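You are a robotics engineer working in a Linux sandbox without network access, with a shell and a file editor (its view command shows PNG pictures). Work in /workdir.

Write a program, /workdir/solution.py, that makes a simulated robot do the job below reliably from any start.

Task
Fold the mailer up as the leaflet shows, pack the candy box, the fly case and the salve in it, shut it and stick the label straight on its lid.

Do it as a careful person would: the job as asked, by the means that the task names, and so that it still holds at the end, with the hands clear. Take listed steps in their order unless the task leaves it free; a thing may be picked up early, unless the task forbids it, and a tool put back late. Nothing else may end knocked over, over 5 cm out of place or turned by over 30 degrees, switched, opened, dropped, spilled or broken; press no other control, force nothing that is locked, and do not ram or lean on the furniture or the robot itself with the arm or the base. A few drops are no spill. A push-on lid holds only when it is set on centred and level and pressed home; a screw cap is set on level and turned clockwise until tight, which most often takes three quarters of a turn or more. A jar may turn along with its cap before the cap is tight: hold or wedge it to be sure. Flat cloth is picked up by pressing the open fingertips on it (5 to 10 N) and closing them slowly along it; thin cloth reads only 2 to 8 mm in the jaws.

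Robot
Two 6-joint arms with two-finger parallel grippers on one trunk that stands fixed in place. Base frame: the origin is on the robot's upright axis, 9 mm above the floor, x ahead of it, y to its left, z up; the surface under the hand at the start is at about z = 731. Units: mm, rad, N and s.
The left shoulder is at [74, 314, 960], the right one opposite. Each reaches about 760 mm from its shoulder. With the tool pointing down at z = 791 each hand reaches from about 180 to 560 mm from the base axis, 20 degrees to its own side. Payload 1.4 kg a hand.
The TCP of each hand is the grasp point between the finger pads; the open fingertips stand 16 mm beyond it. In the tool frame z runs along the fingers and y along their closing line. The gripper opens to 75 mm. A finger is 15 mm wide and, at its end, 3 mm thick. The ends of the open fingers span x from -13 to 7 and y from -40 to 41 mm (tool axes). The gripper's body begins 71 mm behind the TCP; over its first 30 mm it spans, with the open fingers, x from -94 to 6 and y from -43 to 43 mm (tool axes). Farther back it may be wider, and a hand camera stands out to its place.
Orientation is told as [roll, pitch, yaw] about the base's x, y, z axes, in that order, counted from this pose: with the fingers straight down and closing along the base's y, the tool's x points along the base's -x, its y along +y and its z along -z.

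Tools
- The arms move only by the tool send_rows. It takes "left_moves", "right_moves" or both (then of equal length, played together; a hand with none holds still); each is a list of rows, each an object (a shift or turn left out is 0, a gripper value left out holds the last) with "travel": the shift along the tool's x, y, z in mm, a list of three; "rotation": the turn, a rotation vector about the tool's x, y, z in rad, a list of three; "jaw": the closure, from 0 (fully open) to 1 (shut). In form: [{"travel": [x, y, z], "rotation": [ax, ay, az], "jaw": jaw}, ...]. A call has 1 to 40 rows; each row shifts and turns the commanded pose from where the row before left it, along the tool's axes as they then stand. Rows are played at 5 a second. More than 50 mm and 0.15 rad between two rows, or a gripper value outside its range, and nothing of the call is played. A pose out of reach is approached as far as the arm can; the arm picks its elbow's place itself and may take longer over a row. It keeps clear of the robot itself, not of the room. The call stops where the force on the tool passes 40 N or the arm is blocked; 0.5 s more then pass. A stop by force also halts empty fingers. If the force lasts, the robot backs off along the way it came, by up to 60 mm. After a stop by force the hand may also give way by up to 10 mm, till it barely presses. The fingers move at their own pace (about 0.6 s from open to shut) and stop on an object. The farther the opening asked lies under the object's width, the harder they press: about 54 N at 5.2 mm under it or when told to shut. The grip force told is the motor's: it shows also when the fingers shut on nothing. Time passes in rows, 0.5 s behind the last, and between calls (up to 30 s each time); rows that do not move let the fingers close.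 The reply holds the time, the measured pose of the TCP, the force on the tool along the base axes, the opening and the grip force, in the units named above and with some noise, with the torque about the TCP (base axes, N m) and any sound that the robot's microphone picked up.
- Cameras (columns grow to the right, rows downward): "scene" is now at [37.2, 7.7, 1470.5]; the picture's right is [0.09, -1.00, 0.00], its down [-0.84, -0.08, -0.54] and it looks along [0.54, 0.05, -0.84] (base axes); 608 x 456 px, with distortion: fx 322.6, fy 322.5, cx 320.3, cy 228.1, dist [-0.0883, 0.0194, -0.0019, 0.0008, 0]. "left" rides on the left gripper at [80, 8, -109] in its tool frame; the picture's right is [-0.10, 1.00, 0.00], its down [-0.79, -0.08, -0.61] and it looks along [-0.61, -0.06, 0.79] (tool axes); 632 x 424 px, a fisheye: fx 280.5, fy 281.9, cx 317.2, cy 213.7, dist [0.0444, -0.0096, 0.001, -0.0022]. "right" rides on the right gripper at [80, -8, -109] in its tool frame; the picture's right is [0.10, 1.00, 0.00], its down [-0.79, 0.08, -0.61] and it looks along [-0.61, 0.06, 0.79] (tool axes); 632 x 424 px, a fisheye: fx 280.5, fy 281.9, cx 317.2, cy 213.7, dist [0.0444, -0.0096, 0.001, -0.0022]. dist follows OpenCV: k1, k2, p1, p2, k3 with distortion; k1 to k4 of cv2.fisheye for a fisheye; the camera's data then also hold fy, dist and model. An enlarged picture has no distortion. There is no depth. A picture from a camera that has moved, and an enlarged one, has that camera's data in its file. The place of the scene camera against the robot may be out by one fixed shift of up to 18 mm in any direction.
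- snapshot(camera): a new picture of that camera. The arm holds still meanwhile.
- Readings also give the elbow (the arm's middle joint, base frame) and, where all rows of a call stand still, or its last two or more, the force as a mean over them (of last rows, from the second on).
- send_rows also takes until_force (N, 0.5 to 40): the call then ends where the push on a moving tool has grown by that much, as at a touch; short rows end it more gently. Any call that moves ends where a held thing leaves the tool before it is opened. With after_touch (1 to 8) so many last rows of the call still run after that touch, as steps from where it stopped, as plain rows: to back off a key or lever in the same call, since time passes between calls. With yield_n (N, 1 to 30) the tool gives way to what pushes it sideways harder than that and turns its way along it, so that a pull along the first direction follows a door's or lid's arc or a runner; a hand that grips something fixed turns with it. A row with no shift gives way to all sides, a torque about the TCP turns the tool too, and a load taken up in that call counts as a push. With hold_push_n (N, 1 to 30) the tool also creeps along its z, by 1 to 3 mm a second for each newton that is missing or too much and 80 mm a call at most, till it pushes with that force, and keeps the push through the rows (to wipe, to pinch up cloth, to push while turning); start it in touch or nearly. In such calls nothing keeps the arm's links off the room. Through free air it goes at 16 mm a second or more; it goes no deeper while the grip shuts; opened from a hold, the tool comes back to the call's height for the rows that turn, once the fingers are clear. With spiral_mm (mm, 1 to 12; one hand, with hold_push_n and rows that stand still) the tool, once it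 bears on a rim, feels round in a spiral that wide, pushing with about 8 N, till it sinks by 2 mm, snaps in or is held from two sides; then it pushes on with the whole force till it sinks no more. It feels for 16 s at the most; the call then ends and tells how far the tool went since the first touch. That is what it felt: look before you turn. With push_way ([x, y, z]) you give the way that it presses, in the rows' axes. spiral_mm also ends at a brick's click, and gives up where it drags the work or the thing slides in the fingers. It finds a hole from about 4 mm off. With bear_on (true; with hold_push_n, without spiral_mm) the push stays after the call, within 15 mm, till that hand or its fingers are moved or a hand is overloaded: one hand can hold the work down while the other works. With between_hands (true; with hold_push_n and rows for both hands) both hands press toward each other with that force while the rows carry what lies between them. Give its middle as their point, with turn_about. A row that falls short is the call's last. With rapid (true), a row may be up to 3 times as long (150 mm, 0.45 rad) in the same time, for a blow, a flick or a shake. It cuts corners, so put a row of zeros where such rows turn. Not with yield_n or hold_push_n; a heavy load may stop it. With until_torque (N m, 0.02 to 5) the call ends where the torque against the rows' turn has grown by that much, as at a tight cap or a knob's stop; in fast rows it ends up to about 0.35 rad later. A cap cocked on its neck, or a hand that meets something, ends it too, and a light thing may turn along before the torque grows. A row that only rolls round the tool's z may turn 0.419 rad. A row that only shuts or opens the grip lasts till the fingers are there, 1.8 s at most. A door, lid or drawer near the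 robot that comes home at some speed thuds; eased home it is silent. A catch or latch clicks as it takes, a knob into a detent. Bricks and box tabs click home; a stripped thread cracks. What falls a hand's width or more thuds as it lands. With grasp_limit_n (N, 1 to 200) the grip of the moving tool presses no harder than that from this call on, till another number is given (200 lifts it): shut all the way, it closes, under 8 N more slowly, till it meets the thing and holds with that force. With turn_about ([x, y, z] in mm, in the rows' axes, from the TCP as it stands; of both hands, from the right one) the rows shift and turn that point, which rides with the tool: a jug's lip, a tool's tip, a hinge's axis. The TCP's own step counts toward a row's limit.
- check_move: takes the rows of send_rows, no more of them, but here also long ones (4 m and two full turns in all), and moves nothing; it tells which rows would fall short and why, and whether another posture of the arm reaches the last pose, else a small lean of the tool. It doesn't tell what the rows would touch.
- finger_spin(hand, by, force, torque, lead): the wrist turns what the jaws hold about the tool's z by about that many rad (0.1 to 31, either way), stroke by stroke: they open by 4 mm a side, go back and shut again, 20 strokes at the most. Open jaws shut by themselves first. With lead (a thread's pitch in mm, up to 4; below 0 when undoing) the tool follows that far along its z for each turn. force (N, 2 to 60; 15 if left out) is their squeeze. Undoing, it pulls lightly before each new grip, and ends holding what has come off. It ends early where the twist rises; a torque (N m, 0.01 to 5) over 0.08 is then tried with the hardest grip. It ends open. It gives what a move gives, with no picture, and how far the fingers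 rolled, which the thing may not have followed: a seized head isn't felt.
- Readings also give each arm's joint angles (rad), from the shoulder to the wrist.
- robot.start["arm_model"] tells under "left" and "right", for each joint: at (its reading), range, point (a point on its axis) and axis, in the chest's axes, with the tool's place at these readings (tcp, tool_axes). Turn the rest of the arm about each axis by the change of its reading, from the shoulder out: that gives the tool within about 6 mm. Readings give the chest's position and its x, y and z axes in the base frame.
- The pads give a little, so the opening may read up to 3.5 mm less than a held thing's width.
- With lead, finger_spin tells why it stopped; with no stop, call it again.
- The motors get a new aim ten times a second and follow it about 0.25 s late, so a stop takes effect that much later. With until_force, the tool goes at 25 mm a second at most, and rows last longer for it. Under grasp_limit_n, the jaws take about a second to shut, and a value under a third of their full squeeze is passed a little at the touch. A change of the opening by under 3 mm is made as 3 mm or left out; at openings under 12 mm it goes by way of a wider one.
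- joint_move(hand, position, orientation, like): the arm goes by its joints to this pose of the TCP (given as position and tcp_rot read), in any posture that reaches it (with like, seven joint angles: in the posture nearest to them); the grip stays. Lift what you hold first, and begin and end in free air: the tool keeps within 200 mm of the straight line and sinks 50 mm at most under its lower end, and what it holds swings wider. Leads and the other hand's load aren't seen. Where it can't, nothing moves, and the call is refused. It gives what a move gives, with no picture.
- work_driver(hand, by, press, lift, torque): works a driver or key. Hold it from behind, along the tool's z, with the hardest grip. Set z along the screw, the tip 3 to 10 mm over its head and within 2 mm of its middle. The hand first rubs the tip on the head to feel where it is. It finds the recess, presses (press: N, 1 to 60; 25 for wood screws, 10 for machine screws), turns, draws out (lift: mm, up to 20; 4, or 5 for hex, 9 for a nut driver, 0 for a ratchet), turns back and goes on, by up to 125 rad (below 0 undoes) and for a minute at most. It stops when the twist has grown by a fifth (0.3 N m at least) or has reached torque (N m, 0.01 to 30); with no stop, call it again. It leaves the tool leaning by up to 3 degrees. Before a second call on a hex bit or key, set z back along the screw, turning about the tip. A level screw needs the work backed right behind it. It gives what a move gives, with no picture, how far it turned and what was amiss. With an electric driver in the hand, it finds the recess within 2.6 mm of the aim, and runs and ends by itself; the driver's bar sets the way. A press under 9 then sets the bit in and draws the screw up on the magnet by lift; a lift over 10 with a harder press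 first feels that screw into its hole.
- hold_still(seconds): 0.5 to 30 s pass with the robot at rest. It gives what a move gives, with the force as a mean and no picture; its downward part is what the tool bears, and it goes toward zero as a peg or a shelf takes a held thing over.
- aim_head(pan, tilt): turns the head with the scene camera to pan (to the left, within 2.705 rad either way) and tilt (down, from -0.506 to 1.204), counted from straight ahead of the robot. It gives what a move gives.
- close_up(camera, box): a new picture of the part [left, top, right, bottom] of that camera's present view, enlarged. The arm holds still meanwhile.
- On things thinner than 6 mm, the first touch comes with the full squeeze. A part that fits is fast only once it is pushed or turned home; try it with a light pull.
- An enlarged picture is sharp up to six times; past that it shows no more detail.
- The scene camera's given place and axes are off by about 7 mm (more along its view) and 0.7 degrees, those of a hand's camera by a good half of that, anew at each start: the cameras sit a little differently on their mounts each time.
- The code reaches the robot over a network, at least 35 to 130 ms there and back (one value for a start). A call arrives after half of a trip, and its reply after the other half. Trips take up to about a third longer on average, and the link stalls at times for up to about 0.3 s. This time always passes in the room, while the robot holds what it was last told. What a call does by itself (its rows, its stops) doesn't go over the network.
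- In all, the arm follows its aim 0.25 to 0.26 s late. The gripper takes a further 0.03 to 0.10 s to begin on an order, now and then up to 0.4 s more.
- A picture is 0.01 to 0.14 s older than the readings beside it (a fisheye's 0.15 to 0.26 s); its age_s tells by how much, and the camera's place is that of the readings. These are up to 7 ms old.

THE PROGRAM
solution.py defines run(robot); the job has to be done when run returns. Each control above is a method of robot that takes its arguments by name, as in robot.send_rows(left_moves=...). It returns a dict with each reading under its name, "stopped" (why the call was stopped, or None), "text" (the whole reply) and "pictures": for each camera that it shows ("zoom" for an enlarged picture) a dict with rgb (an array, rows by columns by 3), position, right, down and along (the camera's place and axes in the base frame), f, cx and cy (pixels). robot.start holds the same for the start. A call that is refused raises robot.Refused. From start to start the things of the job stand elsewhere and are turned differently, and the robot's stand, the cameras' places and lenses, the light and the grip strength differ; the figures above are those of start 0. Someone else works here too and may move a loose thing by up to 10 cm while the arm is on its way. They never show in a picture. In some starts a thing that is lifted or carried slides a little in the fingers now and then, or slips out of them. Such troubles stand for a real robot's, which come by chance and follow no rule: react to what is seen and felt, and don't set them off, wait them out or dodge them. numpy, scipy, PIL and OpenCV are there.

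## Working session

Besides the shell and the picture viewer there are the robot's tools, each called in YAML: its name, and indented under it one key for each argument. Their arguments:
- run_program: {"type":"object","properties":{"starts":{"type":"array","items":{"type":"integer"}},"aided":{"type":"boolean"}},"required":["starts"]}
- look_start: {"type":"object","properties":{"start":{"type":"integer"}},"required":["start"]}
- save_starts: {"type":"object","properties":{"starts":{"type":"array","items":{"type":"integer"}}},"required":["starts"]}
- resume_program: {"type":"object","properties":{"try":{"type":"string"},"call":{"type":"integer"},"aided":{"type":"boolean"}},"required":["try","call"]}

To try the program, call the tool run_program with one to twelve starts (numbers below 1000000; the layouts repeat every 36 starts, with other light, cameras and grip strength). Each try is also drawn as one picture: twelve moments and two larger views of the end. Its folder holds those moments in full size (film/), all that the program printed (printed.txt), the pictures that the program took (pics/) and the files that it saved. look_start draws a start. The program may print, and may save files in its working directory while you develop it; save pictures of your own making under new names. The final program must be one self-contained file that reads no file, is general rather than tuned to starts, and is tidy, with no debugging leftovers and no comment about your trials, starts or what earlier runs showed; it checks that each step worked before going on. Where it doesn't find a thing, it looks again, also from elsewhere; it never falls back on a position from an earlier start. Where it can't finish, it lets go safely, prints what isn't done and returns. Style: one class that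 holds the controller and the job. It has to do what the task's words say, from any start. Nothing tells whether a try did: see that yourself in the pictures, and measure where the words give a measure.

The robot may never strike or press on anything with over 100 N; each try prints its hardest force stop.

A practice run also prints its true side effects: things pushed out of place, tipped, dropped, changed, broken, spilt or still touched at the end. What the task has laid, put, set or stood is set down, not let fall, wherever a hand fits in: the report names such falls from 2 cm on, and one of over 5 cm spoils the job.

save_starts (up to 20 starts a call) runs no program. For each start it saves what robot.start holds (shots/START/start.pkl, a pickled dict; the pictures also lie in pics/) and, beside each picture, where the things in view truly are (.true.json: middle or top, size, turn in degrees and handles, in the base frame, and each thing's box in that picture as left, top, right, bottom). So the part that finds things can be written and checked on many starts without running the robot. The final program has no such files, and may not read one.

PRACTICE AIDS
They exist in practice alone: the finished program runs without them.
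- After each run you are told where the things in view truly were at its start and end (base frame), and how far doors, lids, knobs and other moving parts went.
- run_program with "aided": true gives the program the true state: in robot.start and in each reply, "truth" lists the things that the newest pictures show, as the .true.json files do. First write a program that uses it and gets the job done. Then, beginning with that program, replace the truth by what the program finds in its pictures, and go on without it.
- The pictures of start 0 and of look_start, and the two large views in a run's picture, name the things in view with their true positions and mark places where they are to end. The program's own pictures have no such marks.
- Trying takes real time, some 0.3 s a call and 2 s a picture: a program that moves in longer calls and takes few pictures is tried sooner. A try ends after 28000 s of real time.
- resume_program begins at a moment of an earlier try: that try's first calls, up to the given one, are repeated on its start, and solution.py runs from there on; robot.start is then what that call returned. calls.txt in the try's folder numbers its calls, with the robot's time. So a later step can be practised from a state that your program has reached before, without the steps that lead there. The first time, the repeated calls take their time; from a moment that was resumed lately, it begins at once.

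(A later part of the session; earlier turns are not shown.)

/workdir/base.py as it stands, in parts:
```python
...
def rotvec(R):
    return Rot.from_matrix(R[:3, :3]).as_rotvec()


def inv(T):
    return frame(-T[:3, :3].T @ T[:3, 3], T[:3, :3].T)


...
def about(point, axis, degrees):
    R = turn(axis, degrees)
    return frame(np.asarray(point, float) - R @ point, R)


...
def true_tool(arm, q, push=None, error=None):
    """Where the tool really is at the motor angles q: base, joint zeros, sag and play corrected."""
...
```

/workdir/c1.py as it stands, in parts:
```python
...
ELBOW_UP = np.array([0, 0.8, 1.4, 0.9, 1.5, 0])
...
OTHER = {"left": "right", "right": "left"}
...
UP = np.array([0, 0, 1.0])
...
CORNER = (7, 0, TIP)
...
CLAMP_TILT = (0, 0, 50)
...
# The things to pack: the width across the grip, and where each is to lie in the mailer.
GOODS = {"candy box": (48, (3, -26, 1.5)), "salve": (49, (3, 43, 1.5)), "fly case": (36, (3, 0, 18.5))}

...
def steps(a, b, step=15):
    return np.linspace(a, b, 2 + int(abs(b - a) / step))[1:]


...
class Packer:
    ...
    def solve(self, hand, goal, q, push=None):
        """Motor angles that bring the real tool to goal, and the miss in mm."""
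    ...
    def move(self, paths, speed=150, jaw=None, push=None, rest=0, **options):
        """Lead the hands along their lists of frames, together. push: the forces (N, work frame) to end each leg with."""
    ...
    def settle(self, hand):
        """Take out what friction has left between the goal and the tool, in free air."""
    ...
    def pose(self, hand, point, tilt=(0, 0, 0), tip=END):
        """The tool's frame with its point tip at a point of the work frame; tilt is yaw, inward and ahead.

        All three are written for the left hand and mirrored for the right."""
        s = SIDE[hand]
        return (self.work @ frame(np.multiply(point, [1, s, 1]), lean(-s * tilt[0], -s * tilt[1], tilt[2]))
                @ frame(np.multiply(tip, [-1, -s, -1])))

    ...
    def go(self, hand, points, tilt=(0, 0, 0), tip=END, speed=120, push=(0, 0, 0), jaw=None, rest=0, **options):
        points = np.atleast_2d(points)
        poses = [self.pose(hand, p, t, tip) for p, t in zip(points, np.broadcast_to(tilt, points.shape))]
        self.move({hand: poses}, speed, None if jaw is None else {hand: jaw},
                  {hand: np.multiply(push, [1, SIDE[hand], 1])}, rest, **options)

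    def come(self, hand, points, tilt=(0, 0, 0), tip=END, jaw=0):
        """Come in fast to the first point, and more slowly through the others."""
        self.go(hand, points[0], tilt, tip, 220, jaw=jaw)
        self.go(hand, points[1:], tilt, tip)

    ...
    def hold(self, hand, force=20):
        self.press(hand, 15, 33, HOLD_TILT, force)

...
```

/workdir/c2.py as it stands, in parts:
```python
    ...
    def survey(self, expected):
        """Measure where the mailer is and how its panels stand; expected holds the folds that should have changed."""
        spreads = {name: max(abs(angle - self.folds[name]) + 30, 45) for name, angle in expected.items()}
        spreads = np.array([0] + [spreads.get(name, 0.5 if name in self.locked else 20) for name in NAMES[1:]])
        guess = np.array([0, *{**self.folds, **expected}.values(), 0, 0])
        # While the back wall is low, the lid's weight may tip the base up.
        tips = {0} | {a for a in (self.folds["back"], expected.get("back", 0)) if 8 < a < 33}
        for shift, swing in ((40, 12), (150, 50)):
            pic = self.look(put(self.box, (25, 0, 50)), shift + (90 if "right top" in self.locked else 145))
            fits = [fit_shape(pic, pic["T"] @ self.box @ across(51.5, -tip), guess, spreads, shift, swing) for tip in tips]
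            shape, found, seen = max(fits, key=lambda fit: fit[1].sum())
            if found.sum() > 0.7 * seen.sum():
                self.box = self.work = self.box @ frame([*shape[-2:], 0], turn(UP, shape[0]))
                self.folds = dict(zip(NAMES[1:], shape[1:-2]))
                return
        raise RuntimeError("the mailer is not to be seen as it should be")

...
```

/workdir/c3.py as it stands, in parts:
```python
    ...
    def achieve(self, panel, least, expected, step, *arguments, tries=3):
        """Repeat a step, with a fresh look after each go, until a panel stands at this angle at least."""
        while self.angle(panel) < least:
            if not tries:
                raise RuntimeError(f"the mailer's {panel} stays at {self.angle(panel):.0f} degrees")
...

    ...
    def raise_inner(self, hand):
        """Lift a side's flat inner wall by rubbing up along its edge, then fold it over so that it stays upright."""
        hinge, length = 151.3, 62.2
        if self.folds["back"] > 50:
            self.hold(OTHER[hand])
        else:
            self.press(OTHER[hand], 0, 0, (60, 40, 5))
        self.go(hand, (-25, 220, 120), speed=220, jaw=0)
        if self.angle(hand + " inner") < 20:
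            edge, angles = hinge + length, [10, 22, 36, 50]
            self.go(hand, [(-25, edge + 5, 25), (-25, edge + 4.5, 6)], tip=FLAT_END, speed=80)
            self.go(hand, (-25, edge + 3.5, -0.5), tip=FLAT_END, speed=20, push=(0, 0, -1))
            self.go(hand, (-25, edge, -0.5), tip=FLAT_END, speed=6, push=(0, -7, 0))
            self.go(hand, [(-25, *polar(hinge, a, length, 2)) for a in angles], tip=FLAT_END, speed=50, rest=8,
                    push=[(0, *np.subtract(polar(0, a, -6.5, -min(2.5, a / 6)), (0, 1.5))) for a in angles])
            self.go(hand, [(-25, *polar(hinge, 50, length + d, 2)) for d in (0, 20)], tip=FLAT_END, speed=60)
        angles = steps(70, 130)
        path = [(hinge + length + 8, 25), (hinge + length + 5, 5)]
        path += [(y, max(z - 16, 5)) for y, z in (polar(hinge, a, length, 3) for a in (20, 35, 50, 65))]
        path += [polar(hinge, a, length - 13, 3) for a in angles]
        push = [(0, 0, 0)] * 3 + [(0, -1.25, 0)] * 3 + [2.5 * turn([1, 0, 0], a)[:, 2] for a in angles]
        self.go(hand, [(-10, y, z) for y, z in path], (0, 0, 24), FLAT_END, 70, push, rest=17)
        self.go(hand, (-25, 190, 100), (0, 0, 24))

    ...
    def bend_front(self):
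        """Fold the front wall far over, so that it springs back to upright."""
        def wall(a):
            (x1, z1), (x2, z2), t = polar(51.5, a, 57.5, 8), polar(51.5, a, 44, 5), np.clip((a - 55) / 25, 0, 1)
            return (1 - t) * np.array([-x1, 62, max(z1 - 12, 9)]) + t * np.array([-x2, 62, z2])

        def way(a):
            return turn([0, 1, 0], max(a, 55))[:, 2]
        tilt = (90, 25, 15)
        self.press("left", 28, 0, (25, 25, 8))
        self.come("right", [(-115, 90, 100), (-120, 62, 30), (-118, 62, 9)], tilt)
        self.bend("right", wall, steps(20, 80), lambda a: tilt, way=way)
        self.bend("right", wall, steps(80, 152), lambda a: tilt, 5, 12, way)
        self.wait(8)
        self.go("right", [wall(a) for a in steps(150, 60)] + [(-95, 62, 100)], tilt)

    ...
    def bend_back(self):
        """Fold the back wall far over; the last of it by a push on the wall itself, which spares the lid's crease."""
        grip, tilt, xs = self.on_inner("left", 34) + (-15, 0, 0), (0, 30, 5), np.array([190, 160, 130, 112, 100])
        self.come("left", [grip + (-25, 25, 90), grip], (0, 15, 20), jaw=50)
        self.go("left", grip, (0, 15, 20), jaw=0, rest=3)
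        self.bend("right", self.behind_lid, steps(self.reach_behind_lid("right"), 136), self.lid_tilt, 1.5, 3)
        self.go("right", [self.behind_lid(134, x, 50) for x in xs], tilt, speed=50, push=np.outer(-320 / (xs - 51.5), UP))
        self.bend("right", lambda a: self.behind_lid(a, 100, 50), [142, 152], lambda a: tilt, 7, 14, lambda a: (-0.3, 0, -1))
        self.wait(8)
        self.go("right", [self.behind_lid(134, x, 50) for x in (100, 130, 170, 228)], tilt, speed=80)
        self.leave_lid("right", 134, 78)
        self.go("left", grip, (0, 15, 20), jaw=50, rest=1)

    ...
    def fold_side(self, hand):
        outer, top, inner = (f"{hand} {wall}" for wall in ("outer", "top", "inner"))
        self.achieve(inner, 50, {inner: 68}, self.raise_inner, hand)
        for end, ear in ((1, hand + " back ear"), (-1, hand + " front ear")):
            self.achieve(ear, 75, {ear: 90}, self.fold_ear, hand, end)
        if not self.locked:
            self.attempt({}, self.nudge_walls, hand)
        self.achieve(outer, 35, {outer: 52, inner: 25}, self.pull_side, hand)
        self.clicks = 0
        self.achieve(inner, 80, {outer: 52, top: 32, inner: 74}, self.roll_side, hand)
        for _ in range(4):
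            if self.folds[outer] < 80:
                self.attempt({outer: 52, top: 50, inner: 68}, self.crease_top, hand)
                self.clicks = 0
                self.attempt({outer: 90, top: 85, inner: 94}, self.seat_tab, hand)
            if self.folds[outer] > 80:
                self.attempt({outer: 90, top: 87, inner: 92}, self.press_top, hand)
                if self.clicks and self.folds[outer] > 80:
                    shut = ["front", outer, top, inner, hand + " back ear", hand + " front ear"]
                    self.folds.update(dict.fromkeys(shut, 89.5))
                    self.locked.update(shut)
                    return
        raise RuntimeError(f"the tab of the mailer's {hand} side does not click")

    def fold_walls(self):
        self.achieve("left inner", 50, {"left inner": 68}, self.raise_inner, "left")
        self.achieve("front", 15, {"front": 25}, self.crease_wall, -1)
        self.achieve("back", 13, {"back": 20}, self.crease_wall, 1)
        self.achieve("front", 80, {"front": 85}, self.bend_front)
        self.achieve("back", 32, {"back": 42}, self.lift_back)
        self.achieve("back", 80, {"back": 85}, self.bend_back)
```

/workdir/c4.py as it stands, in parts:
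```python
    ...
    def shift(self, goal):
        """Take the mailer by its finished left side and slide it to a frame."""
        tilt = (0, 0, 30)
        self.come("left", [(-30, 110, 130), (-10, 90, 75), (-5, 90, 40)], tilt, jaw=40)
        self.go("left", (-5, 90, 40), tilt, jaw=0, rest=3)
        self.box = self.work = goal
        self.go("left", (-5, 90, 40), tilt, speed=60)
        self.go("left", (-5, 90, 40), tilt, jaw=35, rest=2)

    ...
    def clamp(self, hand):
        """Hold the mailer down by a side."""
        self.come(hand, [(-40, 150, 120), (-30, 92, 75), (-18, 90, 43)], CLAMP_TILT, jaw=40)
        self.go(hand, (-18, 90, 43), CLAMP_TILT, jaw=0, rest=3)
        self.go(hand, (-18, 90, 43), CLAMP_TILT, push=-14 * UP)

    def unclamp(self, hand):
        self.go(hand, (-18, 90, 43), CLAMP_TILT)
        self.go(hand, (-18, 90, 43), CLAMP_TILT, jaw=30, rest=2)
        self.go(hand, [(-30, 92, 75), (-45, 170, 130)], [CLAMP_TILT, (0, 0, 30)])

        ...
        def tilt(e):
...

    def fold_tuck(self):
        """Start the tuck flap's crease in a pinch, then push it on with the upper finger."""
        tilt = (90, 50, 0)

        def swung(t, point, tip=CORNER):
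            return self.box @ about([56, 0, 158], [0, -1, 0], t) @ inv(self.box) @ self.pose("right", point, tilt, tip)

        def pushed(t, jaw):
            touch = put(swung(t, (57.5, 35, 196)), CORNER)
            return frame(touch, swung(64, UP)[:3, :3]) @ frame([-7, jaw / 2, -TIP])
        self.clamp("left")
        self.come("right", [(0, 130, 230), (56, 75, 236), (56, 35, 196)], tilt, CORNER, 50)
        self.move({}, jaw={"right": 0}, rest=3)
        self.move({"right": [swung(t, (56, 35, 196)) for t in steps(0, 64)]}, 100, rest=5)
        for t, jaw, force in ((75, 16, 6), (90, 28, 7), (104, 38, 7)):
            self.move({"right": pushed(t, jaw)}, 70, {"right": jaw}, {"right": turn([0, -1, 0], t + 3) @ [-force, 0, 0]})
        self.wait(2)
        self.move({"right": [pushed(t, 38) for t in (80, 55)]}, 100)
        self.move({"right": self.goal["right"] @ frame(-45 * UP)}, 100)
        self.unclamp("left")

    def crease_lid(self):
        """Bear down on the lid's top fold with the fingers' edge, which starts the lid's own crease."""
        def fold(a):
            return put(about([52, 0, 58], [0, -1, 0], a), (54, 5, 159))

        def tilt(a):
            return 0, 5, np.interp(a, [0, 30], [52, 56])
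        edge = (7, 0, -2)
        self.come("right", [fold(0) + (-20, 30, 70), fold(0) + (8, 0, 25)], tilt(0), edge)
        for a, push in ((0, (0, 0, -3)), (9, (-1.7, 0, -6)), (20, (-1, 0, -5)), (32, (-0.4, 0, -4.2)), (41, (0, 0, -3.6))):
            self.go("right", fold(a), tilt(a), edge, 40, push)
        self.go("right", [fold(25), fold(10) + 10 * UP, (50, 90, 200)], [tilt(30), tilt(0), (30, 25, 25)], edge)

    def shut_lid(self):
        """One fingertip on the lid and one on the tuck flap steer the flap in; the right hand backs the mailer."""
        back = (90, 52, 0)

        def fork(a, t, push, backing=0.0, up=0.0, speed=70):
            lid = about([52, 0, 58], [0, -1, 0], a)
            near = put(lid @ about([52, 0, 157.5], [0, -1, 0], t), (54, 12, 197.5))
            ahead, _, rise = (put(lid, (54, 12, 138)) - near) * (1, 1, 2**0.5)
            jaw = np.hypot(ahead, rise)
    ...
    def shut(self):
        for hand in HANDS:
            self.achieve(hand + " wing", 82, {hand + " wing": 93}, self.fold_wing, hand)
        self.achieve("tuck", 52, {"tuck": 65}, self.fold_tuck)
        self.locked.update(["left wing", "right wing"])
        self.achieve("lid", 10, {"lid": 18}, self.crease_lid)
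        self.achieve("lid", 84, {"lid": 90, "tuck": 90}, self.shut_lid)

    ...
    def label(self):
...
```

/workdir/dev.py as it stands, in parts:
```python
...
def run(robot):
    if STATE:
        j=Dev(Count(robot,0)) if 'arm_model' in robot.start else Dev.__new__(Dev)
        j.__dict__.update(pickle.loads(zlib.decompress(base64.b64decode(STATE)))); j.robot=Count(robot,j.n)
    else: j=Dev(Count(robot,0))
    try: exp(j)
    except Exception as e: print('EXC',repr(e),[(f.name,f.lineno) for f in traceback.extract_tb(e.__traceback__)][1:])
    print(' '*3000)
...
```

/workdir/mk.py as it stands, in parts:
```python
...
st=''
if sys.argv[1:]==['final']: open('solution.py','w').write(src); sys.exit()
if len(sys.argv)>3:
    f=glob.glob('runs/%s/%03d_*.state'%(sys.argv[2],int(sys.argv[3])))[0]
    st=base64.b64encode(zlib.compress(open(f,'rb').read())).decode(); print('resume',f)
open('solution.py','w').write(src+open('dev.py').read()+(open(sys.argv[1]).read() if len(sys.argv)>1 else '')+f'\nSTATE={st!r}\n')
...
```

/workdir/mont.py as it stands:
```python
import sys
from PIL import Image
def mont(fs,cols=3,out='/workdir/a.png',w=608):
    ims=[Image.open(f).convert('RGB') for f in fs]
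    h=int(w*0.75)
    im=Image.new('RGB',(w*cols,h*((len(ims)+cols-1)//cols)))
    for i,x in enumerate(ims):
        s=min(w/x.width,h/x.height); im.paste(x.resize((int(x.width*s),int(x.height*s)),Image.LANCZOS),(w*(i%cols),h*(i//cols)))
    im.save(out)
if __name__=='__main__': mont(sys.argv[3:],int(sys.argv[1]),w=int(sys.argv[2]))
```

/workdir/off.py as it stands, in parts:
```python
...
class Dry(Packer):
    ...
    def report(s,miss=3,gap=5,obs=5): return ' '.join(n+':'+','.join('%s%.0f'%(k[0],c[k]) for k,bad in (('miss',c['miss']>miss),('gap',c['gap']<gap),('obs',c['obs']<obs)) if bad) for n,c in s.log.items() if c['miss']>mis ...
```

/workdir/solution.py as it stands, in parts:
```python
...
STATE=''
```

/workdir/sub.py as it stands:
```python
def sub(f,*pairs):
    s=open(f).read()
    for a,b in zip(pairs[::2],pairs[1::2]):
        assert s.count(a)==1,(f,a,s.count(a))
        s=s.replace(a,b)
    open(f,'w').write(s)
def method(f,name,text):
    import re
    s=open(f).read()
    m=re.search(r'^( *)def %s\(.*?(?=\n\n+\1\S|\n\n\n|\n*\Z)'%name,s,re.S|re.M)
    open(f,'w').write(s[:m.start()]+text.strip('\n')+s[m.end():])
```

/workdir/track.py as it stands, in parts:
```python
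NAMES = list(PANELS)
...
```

```bash
cd /workdir; rm -f a.png; python3 mont.py 4 400 runs/080_start0/v_{141,167,184,555,602,621,640}*.png runs/080_start9/v_{147,202,219,563,629}*.png; awk '$1>=127 && $1<=184' runs/080_start0/trace.txt;  awk '$1>=133 && $1<=147' runs/080_start9/trace.txt
```

```text
127 lift_back:2 L -26,27,107 e -1,-0,-0 F -4,3,0 w0.0 | 
128 lift_back:2 L -1,21,8 e -1,1,1 F -2,1,1 w0.0 | x=447 z=735 tilt=2
129 lift_back:2 L 0,15,9 e 0,-5,8 F -2,0,25 w0.0 | z=733 tilt=0
130 reach_behind_lid:3 R 59,171,94 e -1,1,0 F -5,2,2 w0.0 | 
131 reach_behind_lid:3 R 231,63,24 e 3,8,-0 F 9,0,-0 w0.0 | B=19
132 lift_back:3 R 218,67,54 e 1,12,-11 F 8,-1,-4 w0.0 | B=28 lid=2
133 lift_back:3 R 192,63,93 e -4,8,-10 F 0,2,-1 w0.0 | B=39 lid=5 yaw=4
134 lift_back:3 R 163,64,125 e -4,9,-10 F 9,0,-4 w0.0 | B=52 lid=8
135 lift_back:3 R 124,66,144 e -7,11,-14 F 11,-0,-3 w0.0 | B=66
136 lift_back:3 R 75,66,150 e -16,11,-23 F 0,3,-2 w0.0 | B=81
138 leave_lid:1 R 208,66,85 e 2,11,-3 F -9,3,1 w0.0 | B=39 lid=1
139 leave_lid:2 R 205,167,113 e -0,2,-5 F -3,0,-3 w0.0 | 
140 withdraw:5 L -221,376,259 e -0,1,-1 F -3,-3,-3 w0.0  R -253,425,261 e -1,1,1 F -0,-1,-0 w0.0 | 
142 bend_back:3 L -40,188,123 e -0,0,1 F -0,0,1 w50.0 | 
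143 bend_back:3 L -14,161,33 e 1,-1,1 F -0,1,1 w50.0 | 
144 bend_back:4 L -13,161,34 e 2,-2,1 F -1,0,1 w2.2 | Li=68 x=449 y=33
145 reach_behind_lid:3 R 59,171,131 e -1,1,-1 F -6,1,1 w0.0 | 
146 reach_behind_lid:3 R 218,57,61 e 0,2,-1 F -12,5,1 w0.0 | Lo=3 z=736 tilt=2
147 bend_back:5 R 198,55,102 e 0,-0,1 F 7,-2,-2 w0.0 | B=45 Li=70 y=35 z=744 tilt=5
148 bend_back:5 R 166,55,132 e -1,-0,-2 F 2,1,-1 w0.0 | B=54 z=747
149 bend_back:5 R 124,53,152 e -7,-2,-6 F -2,1,-2 w0.0 | lid=4 Lbe=-2
150 bend_back:5 R 90,56,169 e 1,1,-4 F 6,-2,0 w0.0 | lid=6 x=447
151 bend_back:5 R 42,57,169 e -4,2,-8 F 2,-1,-2 w0.0 | Li=72
152 bend_back:5 R 4,58,166 e 2,3,-4 F 5,-1,-0 w0.0 | Lo=0 Li=68 x=445 y=33 z=733 tilt=0
153 bend_back:5 R -36,57,151 e 2,2,-2 F 4,-1,0 w0.0 | 
154 bend_back:5 R -71,56,128 e -0,1,1 F 1,0,2 w0.0 | 
155 bend_back:6 R 14,58,44 e -8,8,5 F -2,2,8 w0.0 | B=138 lid=2 Rbe=-3
156 bend_back:7 R 11,57,43 e -6,7,8 F 0,3,9 w0.0 | B=140 Lbe=-6 Rbe=-6
157 bend_back:7 R 15,57,43 e 4,7,15 F 7,2,12 w0.0 | B=142 Rbe=-9
158 bend_back:7 R 9,57,40 e -3,7,12 F 0,2,13 w0.0 | B=144 Rbe=-14
159 bend_back:7 R 8,56,39 e -4,6,11 F 1,2,14 w0.0 | B=145 Rbe=-18
160 bend_back:7 R 7,56,39 e -5,6,11 F 1,2,17 w0.0 | B=147 Rbe=-22
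162 bend_back:9 R -65,50,132 e 2,0,0 F 5,-1,1 w0.0 | F=72 Lbe=-26
163 leave_lid:1 R 103,55,174 e 2,-0,4 F 4,-2,1 w0.0 | Rbe=-26
164 leave_lid:2 R 100,167,192 e -1,2,-8 F -2,-0,-2 w0.0 | B=93 x=447
165 bend_back:11 L -13,161,33 e 2,-1,-0 F -2,0,0 w50.0 | 
166 withdraw:5 L -210,379,261 e -2,-0,1 F -1,-1,-3 w50.0  R -260,421,262 e 0,2,2 F 1,0,1 w0.0 | 
168 fold_ear:10 R -20,48,104 e -3,1,-1 F -4,4,-0 w0.0 | 
169 fold_ear:10 R 13,34,7 e -2,1,0 F -1,-0,2 w0.0 | B=87
170 fold_ear:10 R 15,36,8 e -0,3,6 F -3,3,25 w0.0 | 
171 fold_ear:11 L 19,172,119 e -1,2,-1 F -4,1,1 w0.0 | 
172 fold_ear:11 L 94,134,22 e 12,6,11 F -2,4,7 w0.0 | B=79 Lbe=-36 Lt=5 Li=70
173 fold_ear:12 L 87,137,34 e 29,10,23 F 6,2,1 w0.0 | B=87 Lbe=-32
174 fold_ear:12 L 71,142,36 e 26,14,25 F 5,5,4 w0.0 | Lbe=-16 x=445
175 fold_ear:12 L 57,145,35 e 24,20,20 F 2,9,5 w0.0 | B=88 Lbe=-0
176 fold_ear:12 L 43,145,34 e 20,28,16 F -4,12,8 w0.0 | Lbe=14
177 fold_ear:13 L 38,144,35 e 21,40,15 F -2,10,6 w0.0 | Lbe=20
178 fold_ear:13 L 18,77,30 e 2,-12,10 F -4,2,3 w0.0 | B=76 Lbe=97 x=453 y=30 yaw=-1
179 fold_ear:13 L 27,60,28 e 6,-15,8 F -3,1,1 w0.0 | Lbe=46
180 fold_ear:13 L 37,58,26 e 6,-4,6 F -1,1,1 w0.0 | 
182 fold_ear:15 L -2,127,74 e -2,2,-1 F 1,-2,-2 w0.0 | 
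183 withdraw:5 L -211,381,258 e -2,-1,-2 F 0,-0,-2 w0.0  R -258,419,260 e -0,2,-0 F -3,-2,-3 w0.0 | 
133 lift_back:2 L -28,28,107 e -4,1,0 F -4,3,-1 w0.0 | 
134 lift_back:2 L -2,19,8 e -2,-1,1 F 0,-2,2 w0.0 | x=451 z=743 tilt=2
135 lift_back:2 L 2,15,13 e 2,-5,12 F 0,-0,25 w0.0 | z=741 tilt=0
136 reach_behind_lid:3 R 60,169,96 e 0,-1,1 F -3,-0,2 w0.0 | 
137 reach_behind_lid:3 R 229,59,27 e 1,4,2 F -4,2,1 w0.0 | B=19
138 lift_back:3 R 219,66,58 e 2,11,-7 F 11,-1,-4 w0.0 | B=27 lid=2
139 lift_back:3 R 197,67,97 e 1,12,-6 F 8,1,-1 w0.0 | B=37 lid=5
140 lift_back:3 R 168,67,127 e 1,12,-8 F 10,2,-2 w0.0 | B=49 lid=8 y=4
141 lift_back:3 R 126,67,147 e -6,12,-11 F 7,2,-1 w0.0 | B=64
142 lift_back:3 R 80,69,155 e -11,14,-17 F 1,5,-0 w0.0 | B=78
144 leave_lid:1 R 209,62,89 e 3,7,1 F 8,-2,-2 w0.0 | B=38 lid=1
145 leave_lid:2 R 204,168,111 e -2,3,-7 F 10,0,-1 w0.0 | 
146 withdraw:5 L -232,406,249 e -1,-1,-1 F -3,-2,-3 w0.0  R -252,396,252 e -2,2,2 F 3,-0,2 w0.0 | 
```

View /workdir/a.png

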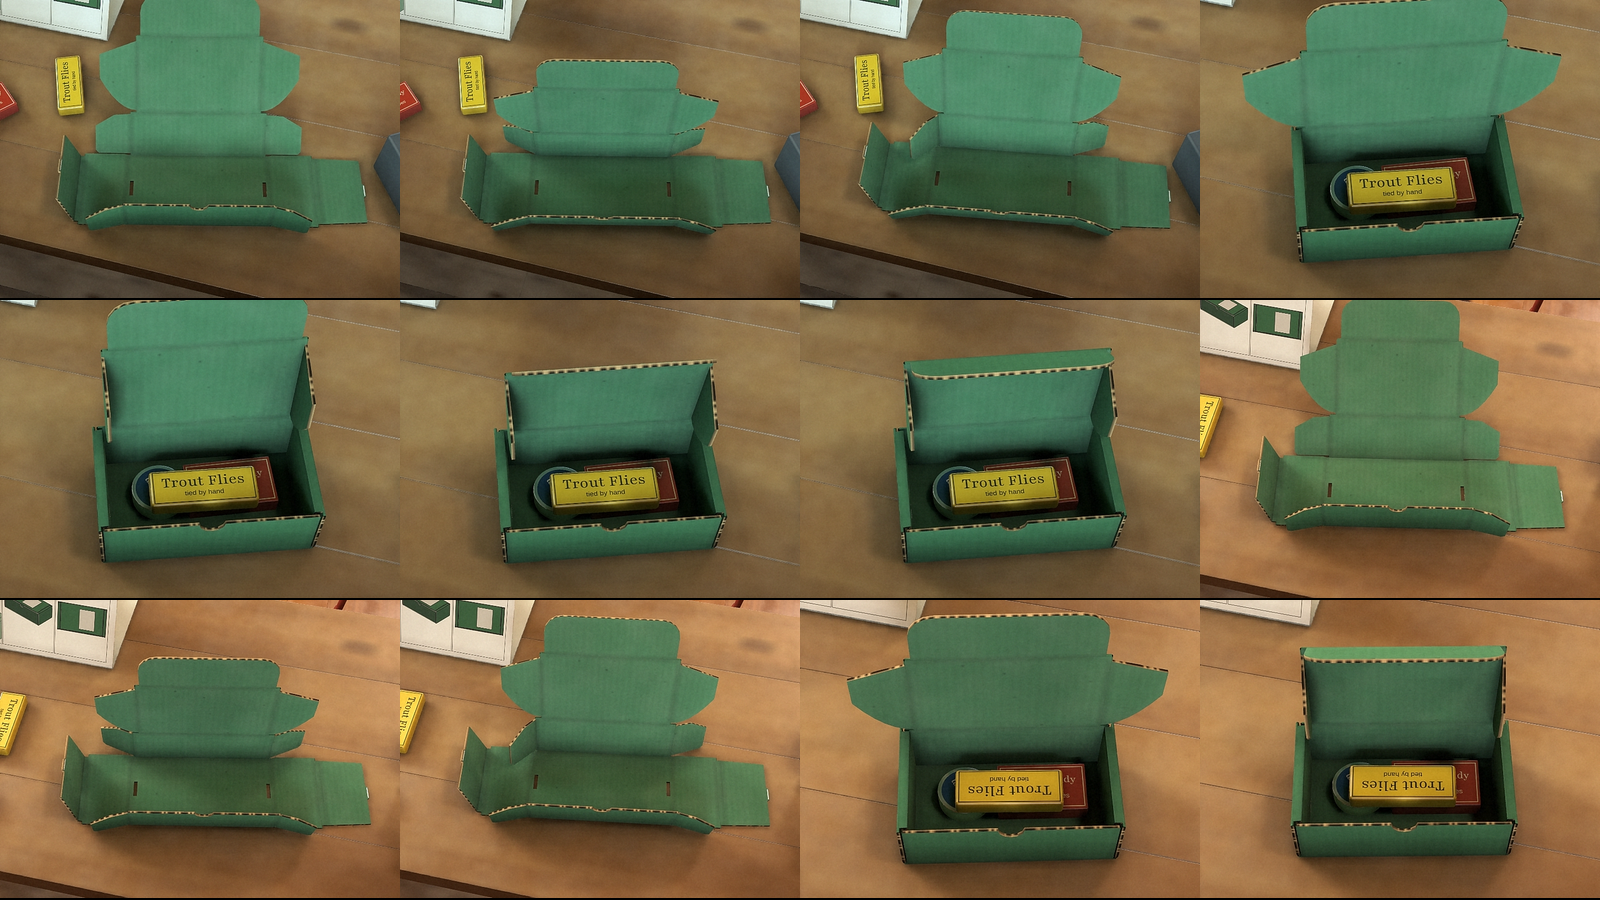

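```bash
cd /workdir && awk '($1>=481 && $1<=501) || ($1>=603 && $1<=640)' runs/080_start0/trace.txt; awk '($1>=611 && $1<=628)' runs/080_start9/trace.txt; grep -n "def fold_tuck" -A32 old/job.py; grep -v '^ *$' runs/069_start29/printed.txt | head -8 | cut -c1-250
```

```text
483 pack:4 L 94,329,85 e -3,1,2 F -8,-0,-1 w74.9 | 
485 pack:12 L 95,329,29 e -3,2,1 F 0,-1,1 w71.6 | 
486 settle:9 L 92,327,23 e -6,0,-5 F -6,0,0 w71.6 | 
487 settle:9 L 96,329,25 e -2,2,-2 F 2,-1,-0 w71.6 | 
488 settle:9 L 100,328,26 e 3,1,-1 F -3,1,-1 w71.6 | 
489 settle:9 L 101,326,31 e 4,-1,3 F 6,0,-2 w71.6 | 
490 pack:14 L 100,327,6 e 2,-1,3 F -1,-0,0 w71.6 | 
491 pack:15 L 99,326,4 e 1,-1,1 F -1,-0,-0 w47.2 | 
492 pack:24 L 93,326,43 e -5,-1,-4 F 4,-0,-2 w47.2 | 
493 pack:24 L -4,-27,29 e -2,1,-3 F -3,3,0 w47.2 | 
494 settle:9 L -2,-29,30 e -0,0,-2 F 3,-3,-0 w47.2 | 
495 settle:9 L -3,-28,30 e -0,1,-2 F 2,-2,-2 w47.2 | 
496 settle:9 L -3,-28,30 e -1,1,-2 F 0,1,-1 w47.2 | 
497 settle:9 L -3,-28,30 e -1,1,-2 F 4,-4,-2 w47.2 | 
498 pack:26 L 4,-28,14 e 2,1,2 F -1,2,1 w47.2 | x=478
499 pack:27 L 5,-32,16 e 4,-3,4 F -1,1,1 w60.1 | x=473 yaw=7
500 pack:28 L -48,31,129 e 0,0,-3 F 4,-4,-0 w60.1 | 
501 withdraw:5 L -237,420,259 e -5,-1,-1 F -2,-2,-2 w60.1 | 
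603 clamp:2 L -44,151,118 e -4,1,-2 F -3,3,0 w39.6 | lid=-1
604 clamp:2 L -19,89,44 e -1,-1,1 F -3,2,3 w39.6 | 
605 clamp:3 L -19,89,43 e -1,-1,0 F -2,1,0 w8.6 | x=468 y=4
606 clamp:4 L -17,82,47 e 1,-8,4 F -0,0,18 w8.6 | 
607 fold_tuck:11 R 2,126,237 e 2,0,2 F -10,0,-3 w49.7 | 
608 fold_tuck:11 R 59,28,206 e 3,-2,5 F 2,1,1 w49.7 | 
609 fold_tuck:12 R 56,28,203 e 0,-2,1 F 3,1,3 w2.5 | lid=-5 tuck=7
610 fold_tuck:13 R 15,27,177 e -2,-3,-0 F -0,0,3 w2.2 | lid=2 tuck=61
611 fold_tuck:15 R 10,28,163 e -1,-2,-1 F 0,0,8 w16.6 | lid=13 tuck=49
612 fold_tuck:15 R 9,28,152 e 1,-2,2 F -1,-0,8 w28.1 | lid=16 tuck=46
613 fold_tuck:15 R 9,31,139 e 3,0,3 F 0,-1,7 w38.2 | lid=19 tuck=43
615 fold_tuck:17 R 15,30,167 e 2,-0,0 F -2,0,-2 w38.2 | lid=10 tuck=32
616 fold_tuck:18 R -11,66,180 e 3,1,1 F 3,-2,-3 w37.8 | lid=8 tuck=30
617 unclamp:1 L -19,89,44 e -1,-1,1 F -2,1,-1 w8.6 | 
618 unclamp:2 L -18,90,44 e -0,-0,1 F -1,0,-1 w29.5 | 
619 unclamp:3 L -47,170,130 e -2,0,-0 F 2,-2,-1 w29.5 | 
620 withdraw:5 L -190,429,259 e -3,-1,-1 F 0,-1,-1 w29.5  R -310,359,258 e 2,-1,-2 F -2,-2,-2 w37.8 | 
622 clamp:2 L -43,150,118 e -3,0,-2 F -2,4,-1 w39.6 | B=91
623 clamp:2 L -19,90,43 e -1,-0,-0 F -2,1,2 w39.6 | 
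624 clamp:3 L -18,89,44 e -0,-1,1 F -1,1,1 w8.6 | Li=98 y=2
625 clamp:4 L -16,82,48 e 2,-8,5 F -0,0,18 w8.6 | 
626 fold_tuck:11 R 1,125,236 e 1,-1,1 F -8,1,-3 w50.0 | 
627 fold_tuck:11 R 58,30,201 e 2,-1,-0 F 2,0,1 w50.0 | 
628 fold_tuck:12 R 61,29,201 e 5,-2,-0 F -3,1,-1 w0.0 | 
629 fold_tuck:13 R 24,30,195 e 7,-0,18 F 0,1,3 w0.0 | tuck=37
630 fold_tuck:15 R 18,31,184 e 7,1,20 F -3,5,14 w15.1 | lid=10 tuck=71
631 fold_tuck:15 R 23,31,188 e 16,0,39 F -0,0,12 w27.4 | lid=8 tuck=78
632 fold_tuck:15 R -6,44,95 e -11,13,-40 F 0,0,3 w38.2 | 
634 fold_tuck:17 R 12,32,158 e -1,2,-9 F -2,-0,-2 w38.2 | lid=3 tuck=46
635 fold_tuck:18 R -11,65,177 e 2,0,-1 F 4,-1,-2 w38.2 | B=89 tuck=49
636 unclamp:1 L -18,89,44 e 0,-1,1 F -1,0,-1 w8.6 | lid=5
637 unclamp:2 L -17,88,44 e 1,-2,1 F 0,-0,-1 w29.5 | Lt=81
638 unclamp:3 L -47,171,129 e -2,1,-1 F 1,-0,-3 w29.5 | 
639 withdraw:5 L -191,432,258 e -4,-1,-2 F -3,-2,-3 w29.5  R -311,358,257 e 3,1,-3 F -1,-0,-1 w38.2 | 
611 clamp:2 L -43,152,118 e -3,2,-2 F -1,2,1 w39.7 | lid=-1
612 clamp:2 L -21,92,43 e -3,2,0 F -2,2,2 w39.7 | 
613 clamp:3 L -19,91,44 e -1,1,1 F -1,2,0 w9.0 | Li=96
614 clamp:4 L -17,84,48 e 1,-6,5 F -2,-1,18 w9.0 | 
615 fold_tuck:11 R -1,124,236 e -1,-1,1 F -7,1,-4 w49.6 | 
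616 fold_tuck:11 R 54,29,206 e -2,-1,5 F 3,-1,1 w49.6 | 
617 fold_tuck:12 R 53,30,206 e -3,-1,5 F -5,2,0 w1.9 | 
618 fold_tuck:13 R 16,30,180 e -1,-0,3 F -2,2,3 w1.9 | tuck=67
619 fold_tuck:15 R 5,30,157 e -6,-0,-7 F -1,2,7 w16.3 | lid=7 tuck=85
620 fold_tuck:15 R -1,29,138 e -8,-1,-12 F -1,0,7 w28.8 | lid=9 tuck=111
621 fold_tuck:15 R -9,38,97 e -15,8,-38 F -1,-1,1 w37.8 | lid=-1
623 fold_tuck:17 R 11,32,164 e -2,1,-2 F -2,-0,-3 w37.8 | tuck=53
624 fold_tuck:18 R -13,67,181 e 0,2,2 F 3,-3,-3 w37.8 | 
625 unclamp:1 L -19,91,45 e -1,1,2 F -2,2,1 w8.6 | 
626 unclamp:2 L -16,88,47 e 2,-2,4 F -1,2,-0 w29.8 | Lt=83
627 unclamp:3 L -46,171,130 e -1,1,-0 F 0,-0,-4 w29.8 | 
628 withdraw:5 L -189,390,249 e 0,1,-1 F -1,-2,-2 w29.8  R -267,408,250 e -0,0,0 F -0,-1,-2 w37.8 | 
219:    def fold_tuck(self, hand, angle=158):
220-        s, tilt = SIDE[hand], (90, 50, 0)
221-
222-        def swing(t):
223-            return about([56, 0, 158], [0, -1, 0], t)
224-
225-        def grip(t, back=0):
226-            return self.box @ swing(t) @ inv(self.box) @ self.pose(hand, (56, 35 + back, 196 + back), tilt, (7, 0, TIP))
227-        self.move({hand: [self.pose(hand, (0, 130, 220), tilt), grip(0, 40)]}, 150, jaw={hand: 50})
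228-        self.move({hand: grip(0)}, 80)
229-        self.move({}, jaw={hand: 0}, rest=3)
230-        self.move({hand: [grip(t) for t in steps(0, 64)]}, 100, rest=5); self.V(hand, 'broke', tuck=64)
231-        axes = (inv(self.box) @ grip(64))[:3, :3]
232-
233-        def upper(t, jaw):
234-            return self.at(put(swing(t), (57.5, 35 * s, 196)), axes, (7, s * jaw / 2, TIP))
235-        for t, jaw, force in ((75, 16, 6), (90, 28, 7), (104, 38, 7)):
236-            self.move({hand: upper(t, jaw)}, 70, {hand: jaw}, {hand: swing(t + 3)[:3, :3] @ [-force, 0, 0]}); self.V(hand, 'p', tuck=t)
237-        self.wait(2); self.V(hand, 'held')
238-        self.move({hand: [upper(t, 38) for t in (80, 55)]}, 100)
239-        self.move({hand: self.goal[hand] @ frame([0, 0, -45])}, 100); self.V(hand, 'rel', tuck=60)
240-
241-    def squeeze_tuck(self, hand):
242-        def top(t):
243-            return put(about([55, 0, 158], [0, -1, 0], t), (56.5, 35, 196))
244-        tilt = (90, 35, 0)
245-        self.go(hand, top(60) + (-10, 20, 40), tilt, (7, 25, TIP), jaw=50); self.V(hand, 'above')
246-        self.go(hand, top(60), tilt, (7, 25, TIP), 60)
247-        for t, jaw, push in ((75, 50, (0, 0, -4)), (95, 50, (1.5, 0, -6)), (115, 40, (1.5, 0, -6)), (135, 31, (0, 0, -4))):
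248-            self.go(hand, top(t), tilt, (7, jaw / 2, TIP), 60, push, jaw); self.V(hand, 'p', tuck=t)
249-        for jaw in (23, 17):
250-            self.go(hand, (56.5, 35, 123), tilt, (7, -jaw / 2, TIP), 60, (0, 0, -1), jaw, 2); self.V(hand, 'sq', tuck=155)
251-        self.wait(5); self.V(hand, 'held')
[true] 851 
[s] 851 
 R 18,31,178 err 1,0,1 F -1,2,2 w 2.2 g60 [broke] 860 tuck=68
 R 7,25,166 err -4,-5,2 F -1,0,8 w 16.6 g2 [p] 861 lid=6
 R 3,28,145 err -4,-2,-4 F -1,0,7 w 28.8 g2 [p] 863 tuck=97
 R 5,28,135 err -1,-2,-1 F -0,-1,7 w 38.2 g2 [p] 864 tuck=115
 R 4,29,134 err -1,-2,-2 F -0,-1,7 w 38.2 g2 [held] 867 
 R -15,66,178 err -1,1,-1 F 0,-2,-4 w 37.8 g0 [rel] 870 tuck=65
```

```bash
cd /workdir && cat > t.py <<'EOF'
exec(open('off.py').read())
np.set_printoptions(precision=2)
for x,y in ((450,0),(430,60),(480,-40)):
    j=Dry(x,y,0)
    print(x,y)
    for h in ('right',):
      for yaw in (90,-90):
        for i in (40,50,60,70,80,90):
            q=ELBOW_UP; out=[]
            for t in (0,20,40,60,70,80,90,100,110,120):
                T=j.box @ about([56, 0, 158], [0, -1, 0], t) @ inv(j.box) @ j.pose(h,(56,35,196),(yaw,i,0),CORNER)
                q,m=j.solve(h,T,q); out.append('%3.0f'%(57*np.linalg.norm(rotvec(inv(T)@true_tool(j.arm[h],q)))))
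                if t in(0,90): out.append(str(q[3:]))
            print(h,yaw,i,*out)
EOF
OMP_NUM_THREADS=1 python3 t.py
```

```text
450 0
right 90 40   0 [ 1.17  0.94 -1.07]   0   0   0   0   0   5 [-1.54  1.55 -1.56]  14  23  32
right 90 50   0 [ 0.97  0.76 -1.07]   0   0   0   0   0   5 [-1.54  1.25 -1.59]  13  21  27
right 90 60   0 [ 0.75  0.59 -1.03]   0   0   0   0   0   4 [-1.54  0.96 -1.62]  11  16  22
right 90 70   0 [ 0.49  0.42 -0.94]   0   0   0   0   0   3 [-1.54  0.7  -1.62]   7  11  15
right 90 80   0 [ 0.02  0.27 -0.69]   0   0   0   0   0   1 [-1.54  0.45 -1.6 ]   3   5   9
right 90 90   0 [-0.98  0.18 -0.  ]   0   0   0   0   0   0 [-1.5   0.23 -1.57]   0   0   3
right -90 40   0 [0.97 0.9  1.88]   0   0   0   0   0   3 [-1.54  1.21  1.55]  11  18  24
right -90 50   0 [0.81 0.72 1.88]   0   0   0   0   0   1 [-1.54  0.97  1.56]   7  13  18
right -90 60   0 [0.63 0.55 1.92]   0   0   0   0   0   0 [-1.48  0.75  1.57]   3   8  12
right -90 70   0 [0.36 0.39 2.03]   0   0   0   0   0   0 [-1.39  0.54  1.57]   0   3   6
right -90 80   4 [0.25 0.23 2.06]   2   0   0   0   0   0 [-1.28  0.35  1.57]   0   0   1
right -90 90   9 [0.21 0.09 2.06]   7   4   0   0   0   0 [-1.17  0.18  1.57]   0   0   0
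430 60
right 90 40   0 [ 1.09  0.98 -0.92]   0   0   0   0   0   3 [-1.54  1.73 -1.56]  12  20  29
right 90 50   0 [ 0.82  0.82 -0.9 ]   0   0   0   0   0   4 [-1.54  1.46 -1.57]  11  19  26
right 90 60   0 [ 0.55  0.66 -0.84]   0   0   0   0   0   3 [-1.54  1.17 -1.59]  10  16  21
right 90 70   0 [ 0.21  0.51 -0.71]   0   0   0   0   0   2 [-1.54  0.89 -1.6 ]   7  11  15
right 90 80   0 [-0.28  0.39 -0.45]   0   0   0   0   0   1 [-1.54  0.64 -1.59]   3   6   9
right 90 90   0 [-0.99  0.32 -0.  ]   0   0   0   0   0   0 [-1.5   0.4  -1.57]   0   0   3
right -90 40   0 [0.84 0.93 2.05]   0   0   0   0   0   3 [-1.54  1.41  1.56]  10  17  24
right -90 50   1 [0.64 0.76 2.06]   0   0   0   0   0   1 [-1.54  1.15  1.56]   7  13  18
right -90 60   3 [0.49 0.6  2.06]   1   0   0   0   0   0 [-1.49  0.92  1.57]   3   8  12
right -90 70   6 [0.38 0.44 2.06]   3   0   0   0   0   0 [-1.4   0.7   1.57]   0   3   6
right -90 80  10 [0.3  0.29 2.06]   7   2   0   0   0   0 [-1.3   0.5   1.57]   0   0   0
right -90 90  15 [0.25 0.15 2.06]  11   7   1   0   0   0 [-1.19  0.31  1.57]   0   0   0
480 -40
right 90 40   0 [ 1.39  0.91 -1.19]   0   0   0   0   0   5 [-1.54  1.38 -1.58]  14  23  31
right 90 50   0 [ 1.18  0.73 -1.2 ]   0   0   0   0   0   4 [-1.54  1.09 -1.6 ]  12  19  25
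right 90 60   0 [ 1.01  0.55 -1.2 ]   0   0   0   0   0   3 [-1.54  0.81 -1.62]   9  14  19
right 90 70   0 [ 0.81  0.38 -1.16]   0   0   0   0   0   1 [-1.54  0.56 -1.6 ]   5   9  13
right 90 80   0 [ 0.46  0.21 -0.99]   0   0   0   0   0   0 [-1.52  0.33 -1.57]   2   4   6
right 90 90   0 [-0.92  0.09 -0.  ]   0   0   0   0   0   0 [-1.42  0.11 -1.57]   0   0   0
right -90 40   0 [1.15 0.88 1.76]   0   0   0   0   0   1 [-1.54  1.07  1.56]   9  16  23
right -90 50   0 [1.03 0.71 1.74]   0   0   0   0   0   0 [-1.5   0.84  1.57]   5  11  17
right -90 60   0 [0.9  0.53 1.74]   0   0   0   0   0   0 [-1.41  0.63  1.57]   2   7  11
right -90 70   0 [0.73 0.36 1.79]   0   0   0   0   0   0 [-1.31  0.43  1.57]   0   2   5
right -90 80   0 [0.38 0.19 1.99]   0   0   0   0   0   0 [-1.2   0.25  1.57]   0   0   1
right -90 90   4 [0.25 0.04 2.06]   3   2   0   0   0   0 [-1.09  0.09  1.57]   0   0   0
```

```bash
cd /workdir && python3 - <<'EOF'
from sub import *
method('c4.py','fold_tuck','''
    def fold_tuck(self):
        """Pinch the tuck flap's right end; bearing down on the mailer, fold first the flap and then the lid with it."""
        def grip(lid, tuck, out=0.0):
            folded = about([53, 0, 58], [0, -1, 0], lid) @ about([53, 0, 158], [0, -1, 0], tuck)
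            return self.box @ folded @ inv(self.box) @ self.pose("right", (53, 54 + out, 202), (90, 86, 0), CORNER)
        lid, tuck = self.folds["lid"] + self.folds["back"] - 90, self.folds["tuck"]
        self.move({"right": grip(lid, tuck, 70)}, 220, {"right": 44})
        self.move({"right": grip(lid, tuck)}, 80)
        self.settle("right")
        self.move({}, jaw={"right": 0}, rest=3)
        for way, rest in (([(lid, tuck)] + [(0, t) for t in steps(tuck, 114)], 12), ([(0, 85), (14, 70), (28, 68), (41, 68)], 2)):
            self.move({"right": [grip(*angles) for angles in way]}, 80, push={"right": -7 * UP}, rest=rest)
        self.move({"right": grip(20, 66)}, 80)
        self.move({}, jaw={"right": 30}, rest=2)
        self.move({"right": grip(20, 66, 70)}, 100)
''')
sub('c4.py','''        self.go(hand, (-18, 90, 43), CLAMP_TILT, jaw=0, rest=3)''','''        self.go(hand, (-18, 90, 43), CLAMP_TILT, jaw=0, rest=4, grasp_limit_n=18)''',
'''CLAMP_TILT, jaw=30, rest=2)''','''CLAMP_TILT, jaw=30, rest=2, grasp_limit_n=200)''',
'''tilt, jaw=0, rest=3)
        self.box = self.work = goal''','''tilt, jaw=0, rest=4, grasp_limit_n=18)
        self.box = self.work = goal''','''tilt, jaw=35, rest=2)''','''tilt, jaw=35, rest=2, grasp_limit_n=200)''',
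'''{"tuck": 65}, self.fold_tuck)
        self.locked.update(["left wing", "right wing"])
        self.achieve("lid", 10, {"lid": 18}, self.crease_lid)
''','''{"tuck": 65, "lid": 18}, self.fold_tuck)
        self.locked.update(["left wing", "right wing"])
''')
s=open('c4.py').read(); a=s.index('    def crease_lid'); b=s.index('    def shut_lid'); open('old/crease_lid.py','w').write(s[a:b]); open('c4.py','w').write(s[:a]+s[b:])
sub('c1.py','(48, (3, -26, 1.5)), "salve": (49, (3, 43, 1.5)), "fly case": (36, (3, 0, 18.5))','(48, (12, -26, 1.5)), "salve": (49, (12, 43, 1.5)), "fly case": (36, (10, 0, 18.5))')
sub('c2.py','''        spreads = np.array([0] + [spreads.get(name, 0.5 if name in self.locked else 20) for name in NAMES[1:]])
        guess = np.array([0, *{**self.folds, **expected}.values(), 0, 0])
''','''        flat = {name: 0.0 for name, angle in self.folds.items() if abs(angle) < 8}
        spreads = np.array([0] + [spreads.get(name, 0.5 if name in self.locked else 2 if name in flat else 20) for name in NAMES[1:]])
        guess = np.array([0, *{**self.folds, **flat, **expected}.values(), 0, 0])
''')
sub('c3.py','[142, 152], lambda a: tilt, 7, 14,','[140, 146], lambda a: tilt, 7, 10,','steps(80, 152), lambda a: tilt, 5, 12, way','steps(80, 149), lambda a: tilt, 5, 11, way',
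'''        self.hold(OTHER[hand])
        self.come(hand, [(20, 170, 120), (72, 160, 75), (82, 128, 11)] if end > 0 else [(-95, 160, 110), (-75, 128, 11)], tilt(0))
''','''        wall = "back" if end > 0 else "front"
        out = max(-0.8 * self.folds[f"{hand} {wall} ear"], 0) + max(0.5 * (84 - self.folds[wall]), 0)
        way_in = [(20, 170, 120), (72 + out, 160, 75), (82 + out, 128, 11)] if end > 0 else [(-95 - out, 160, 110), (-75 - out, 128, 11)]
        self.hold(OTHER[hand])
        self.come(hand, way_in, tilt(0))
''','{"front": 85}, self.bend_front','{"front": 85, "left front ear": -8, "right front ear": -8}, self.bend_front',
'{"back": 85}, self.bend_back','{"back": 85, "left back ear": -8, "right back ear": -8}, self.bend_back',
'''self.achieve("back", 32, {"back": 42}''','''self.achieve("back", 30, {"back": 39}''',
'''["front", outer, top''','''["front", "back", outer, top''')
sub('mk.py','''if len(sys.argv)>3:
    f=glob.glob('runs/%s/%03d_*.state'%(sys.argv[2],int(sys.argv[3])))[0]
    st=base64.b64encode(zlib.compress(open(f,'rb').read())).decode(); print('resume',f)''','''for r,c in zip(sys.argv[2::2],sys.argv[3::2]):
    f=glob.glob('runs/%s/%03d_*.state'%(r,int(c)))[0]
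    st+=[base64.b64encode(zlib.compress(open(f,'rb').read())).decode()]; print('resume',f)''',"st=''","st=[]")
sub('dev.py','''j.__dict__.update(pickle.loads(zlib.decompress(base64.b64decode(STATE))));''','''j.__dict__.update(min((pickle.loads(zlib.decompress(base64.b64decode(x))) for x in STATE),key=lambda d:abs(d['state']['clock']-robot.start['clock'])+np.abs(np.subtract(d['state']['left_position'],robot.start['left_position'])).sum()));''')
EOF
cat > t.py <<'EOF'
exec(open('off.py').read())
for x,y,a in ((450,0,0),(430,60,-5),(480,-40,0),(468,4,9),(441,31,5),(450,30,-3),(450,100,0)):
    j=Dry(x,y,a); j.folds['back']=89.5; j.shut(); print(x,y,a,j.report(1),{k:v for k,v in j.log['fold_tuck'].items() if k!='balls'})
EOF
OMP_NUM_THREADS=1 python3 t.py; cat > e.py <<'EOF'
def exp(j):
    j.folds['back']=89.5; j.locked.add('back'); j.shut(); j.label()
EOF
python3 mk.py e.py 080_start9 610 080_start0 602
```

```text
450 0 0 fold_tuck:m10 {'miss': np.float64(10.079510692850103), 'gap': 99, 'obs': np.float64(69.36143464419334), 'rows': 130, 'miss@': ('r', 1424), 'obs@': ('r', 762)}
430 60 -5 fold_tuck:m12 shut_lid:m8 {'miss': np.float64(11.542833573174336), 'gap': 99, 'obs': np.float64(42.47046085778304), 'rows': 129, 'miss@': ('r', 1424), 'obs@': ('r', 762)}
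480 -40 0 fold_tuck:m8 {'miss': np.float64(8.494136626658083), 'gap': 99, 'obs': np.float64(93.63590676942965), 'rows': 130, 'miss@': ('r', 1419), 'obs@': ('r', 762)}
468 4 9 fold_tuck:m305,o-91 {'miss': np.float64(305.36200159462925), 'gap': 99, 'obs': np.float64(-91.15570959027781), 'rows': 132, 'miss@': ('r', 762), 'obs@': ('r', 762)}
441 31 5 fold_tuck:m7 {'miss': np.float64(7.291603837562113), 'gap': 99, 'obs': np.float64(73.23247955372607), 'rows': 131, 'miss@': ('r', 1424), 'obs@': ('r', 762)}
450 30 -3 fold_tuck:m10 shut_lid:m3 {'miss': np.float64(9.896329822657712), 'gap': 99, 'obs': np.float64(55.2643244940753), 'rows': 130, 'miss@': ('r', 1424), 'obs@': ('r', 762)}
450 100 0 fold_tuck:m7 shut_lid:m8 {'miss': np.float64(6.765784475236126), 'gap': 99, 'obs': np.float64(59.08345471214753), 'rows': 130, 'miss@': ('r', 1424), 'obs@': ('r', 762)}
resume runs/080_start9/610_fold_wing_r.state
resume runs/080_start0/602_fold_wing_r.state
```

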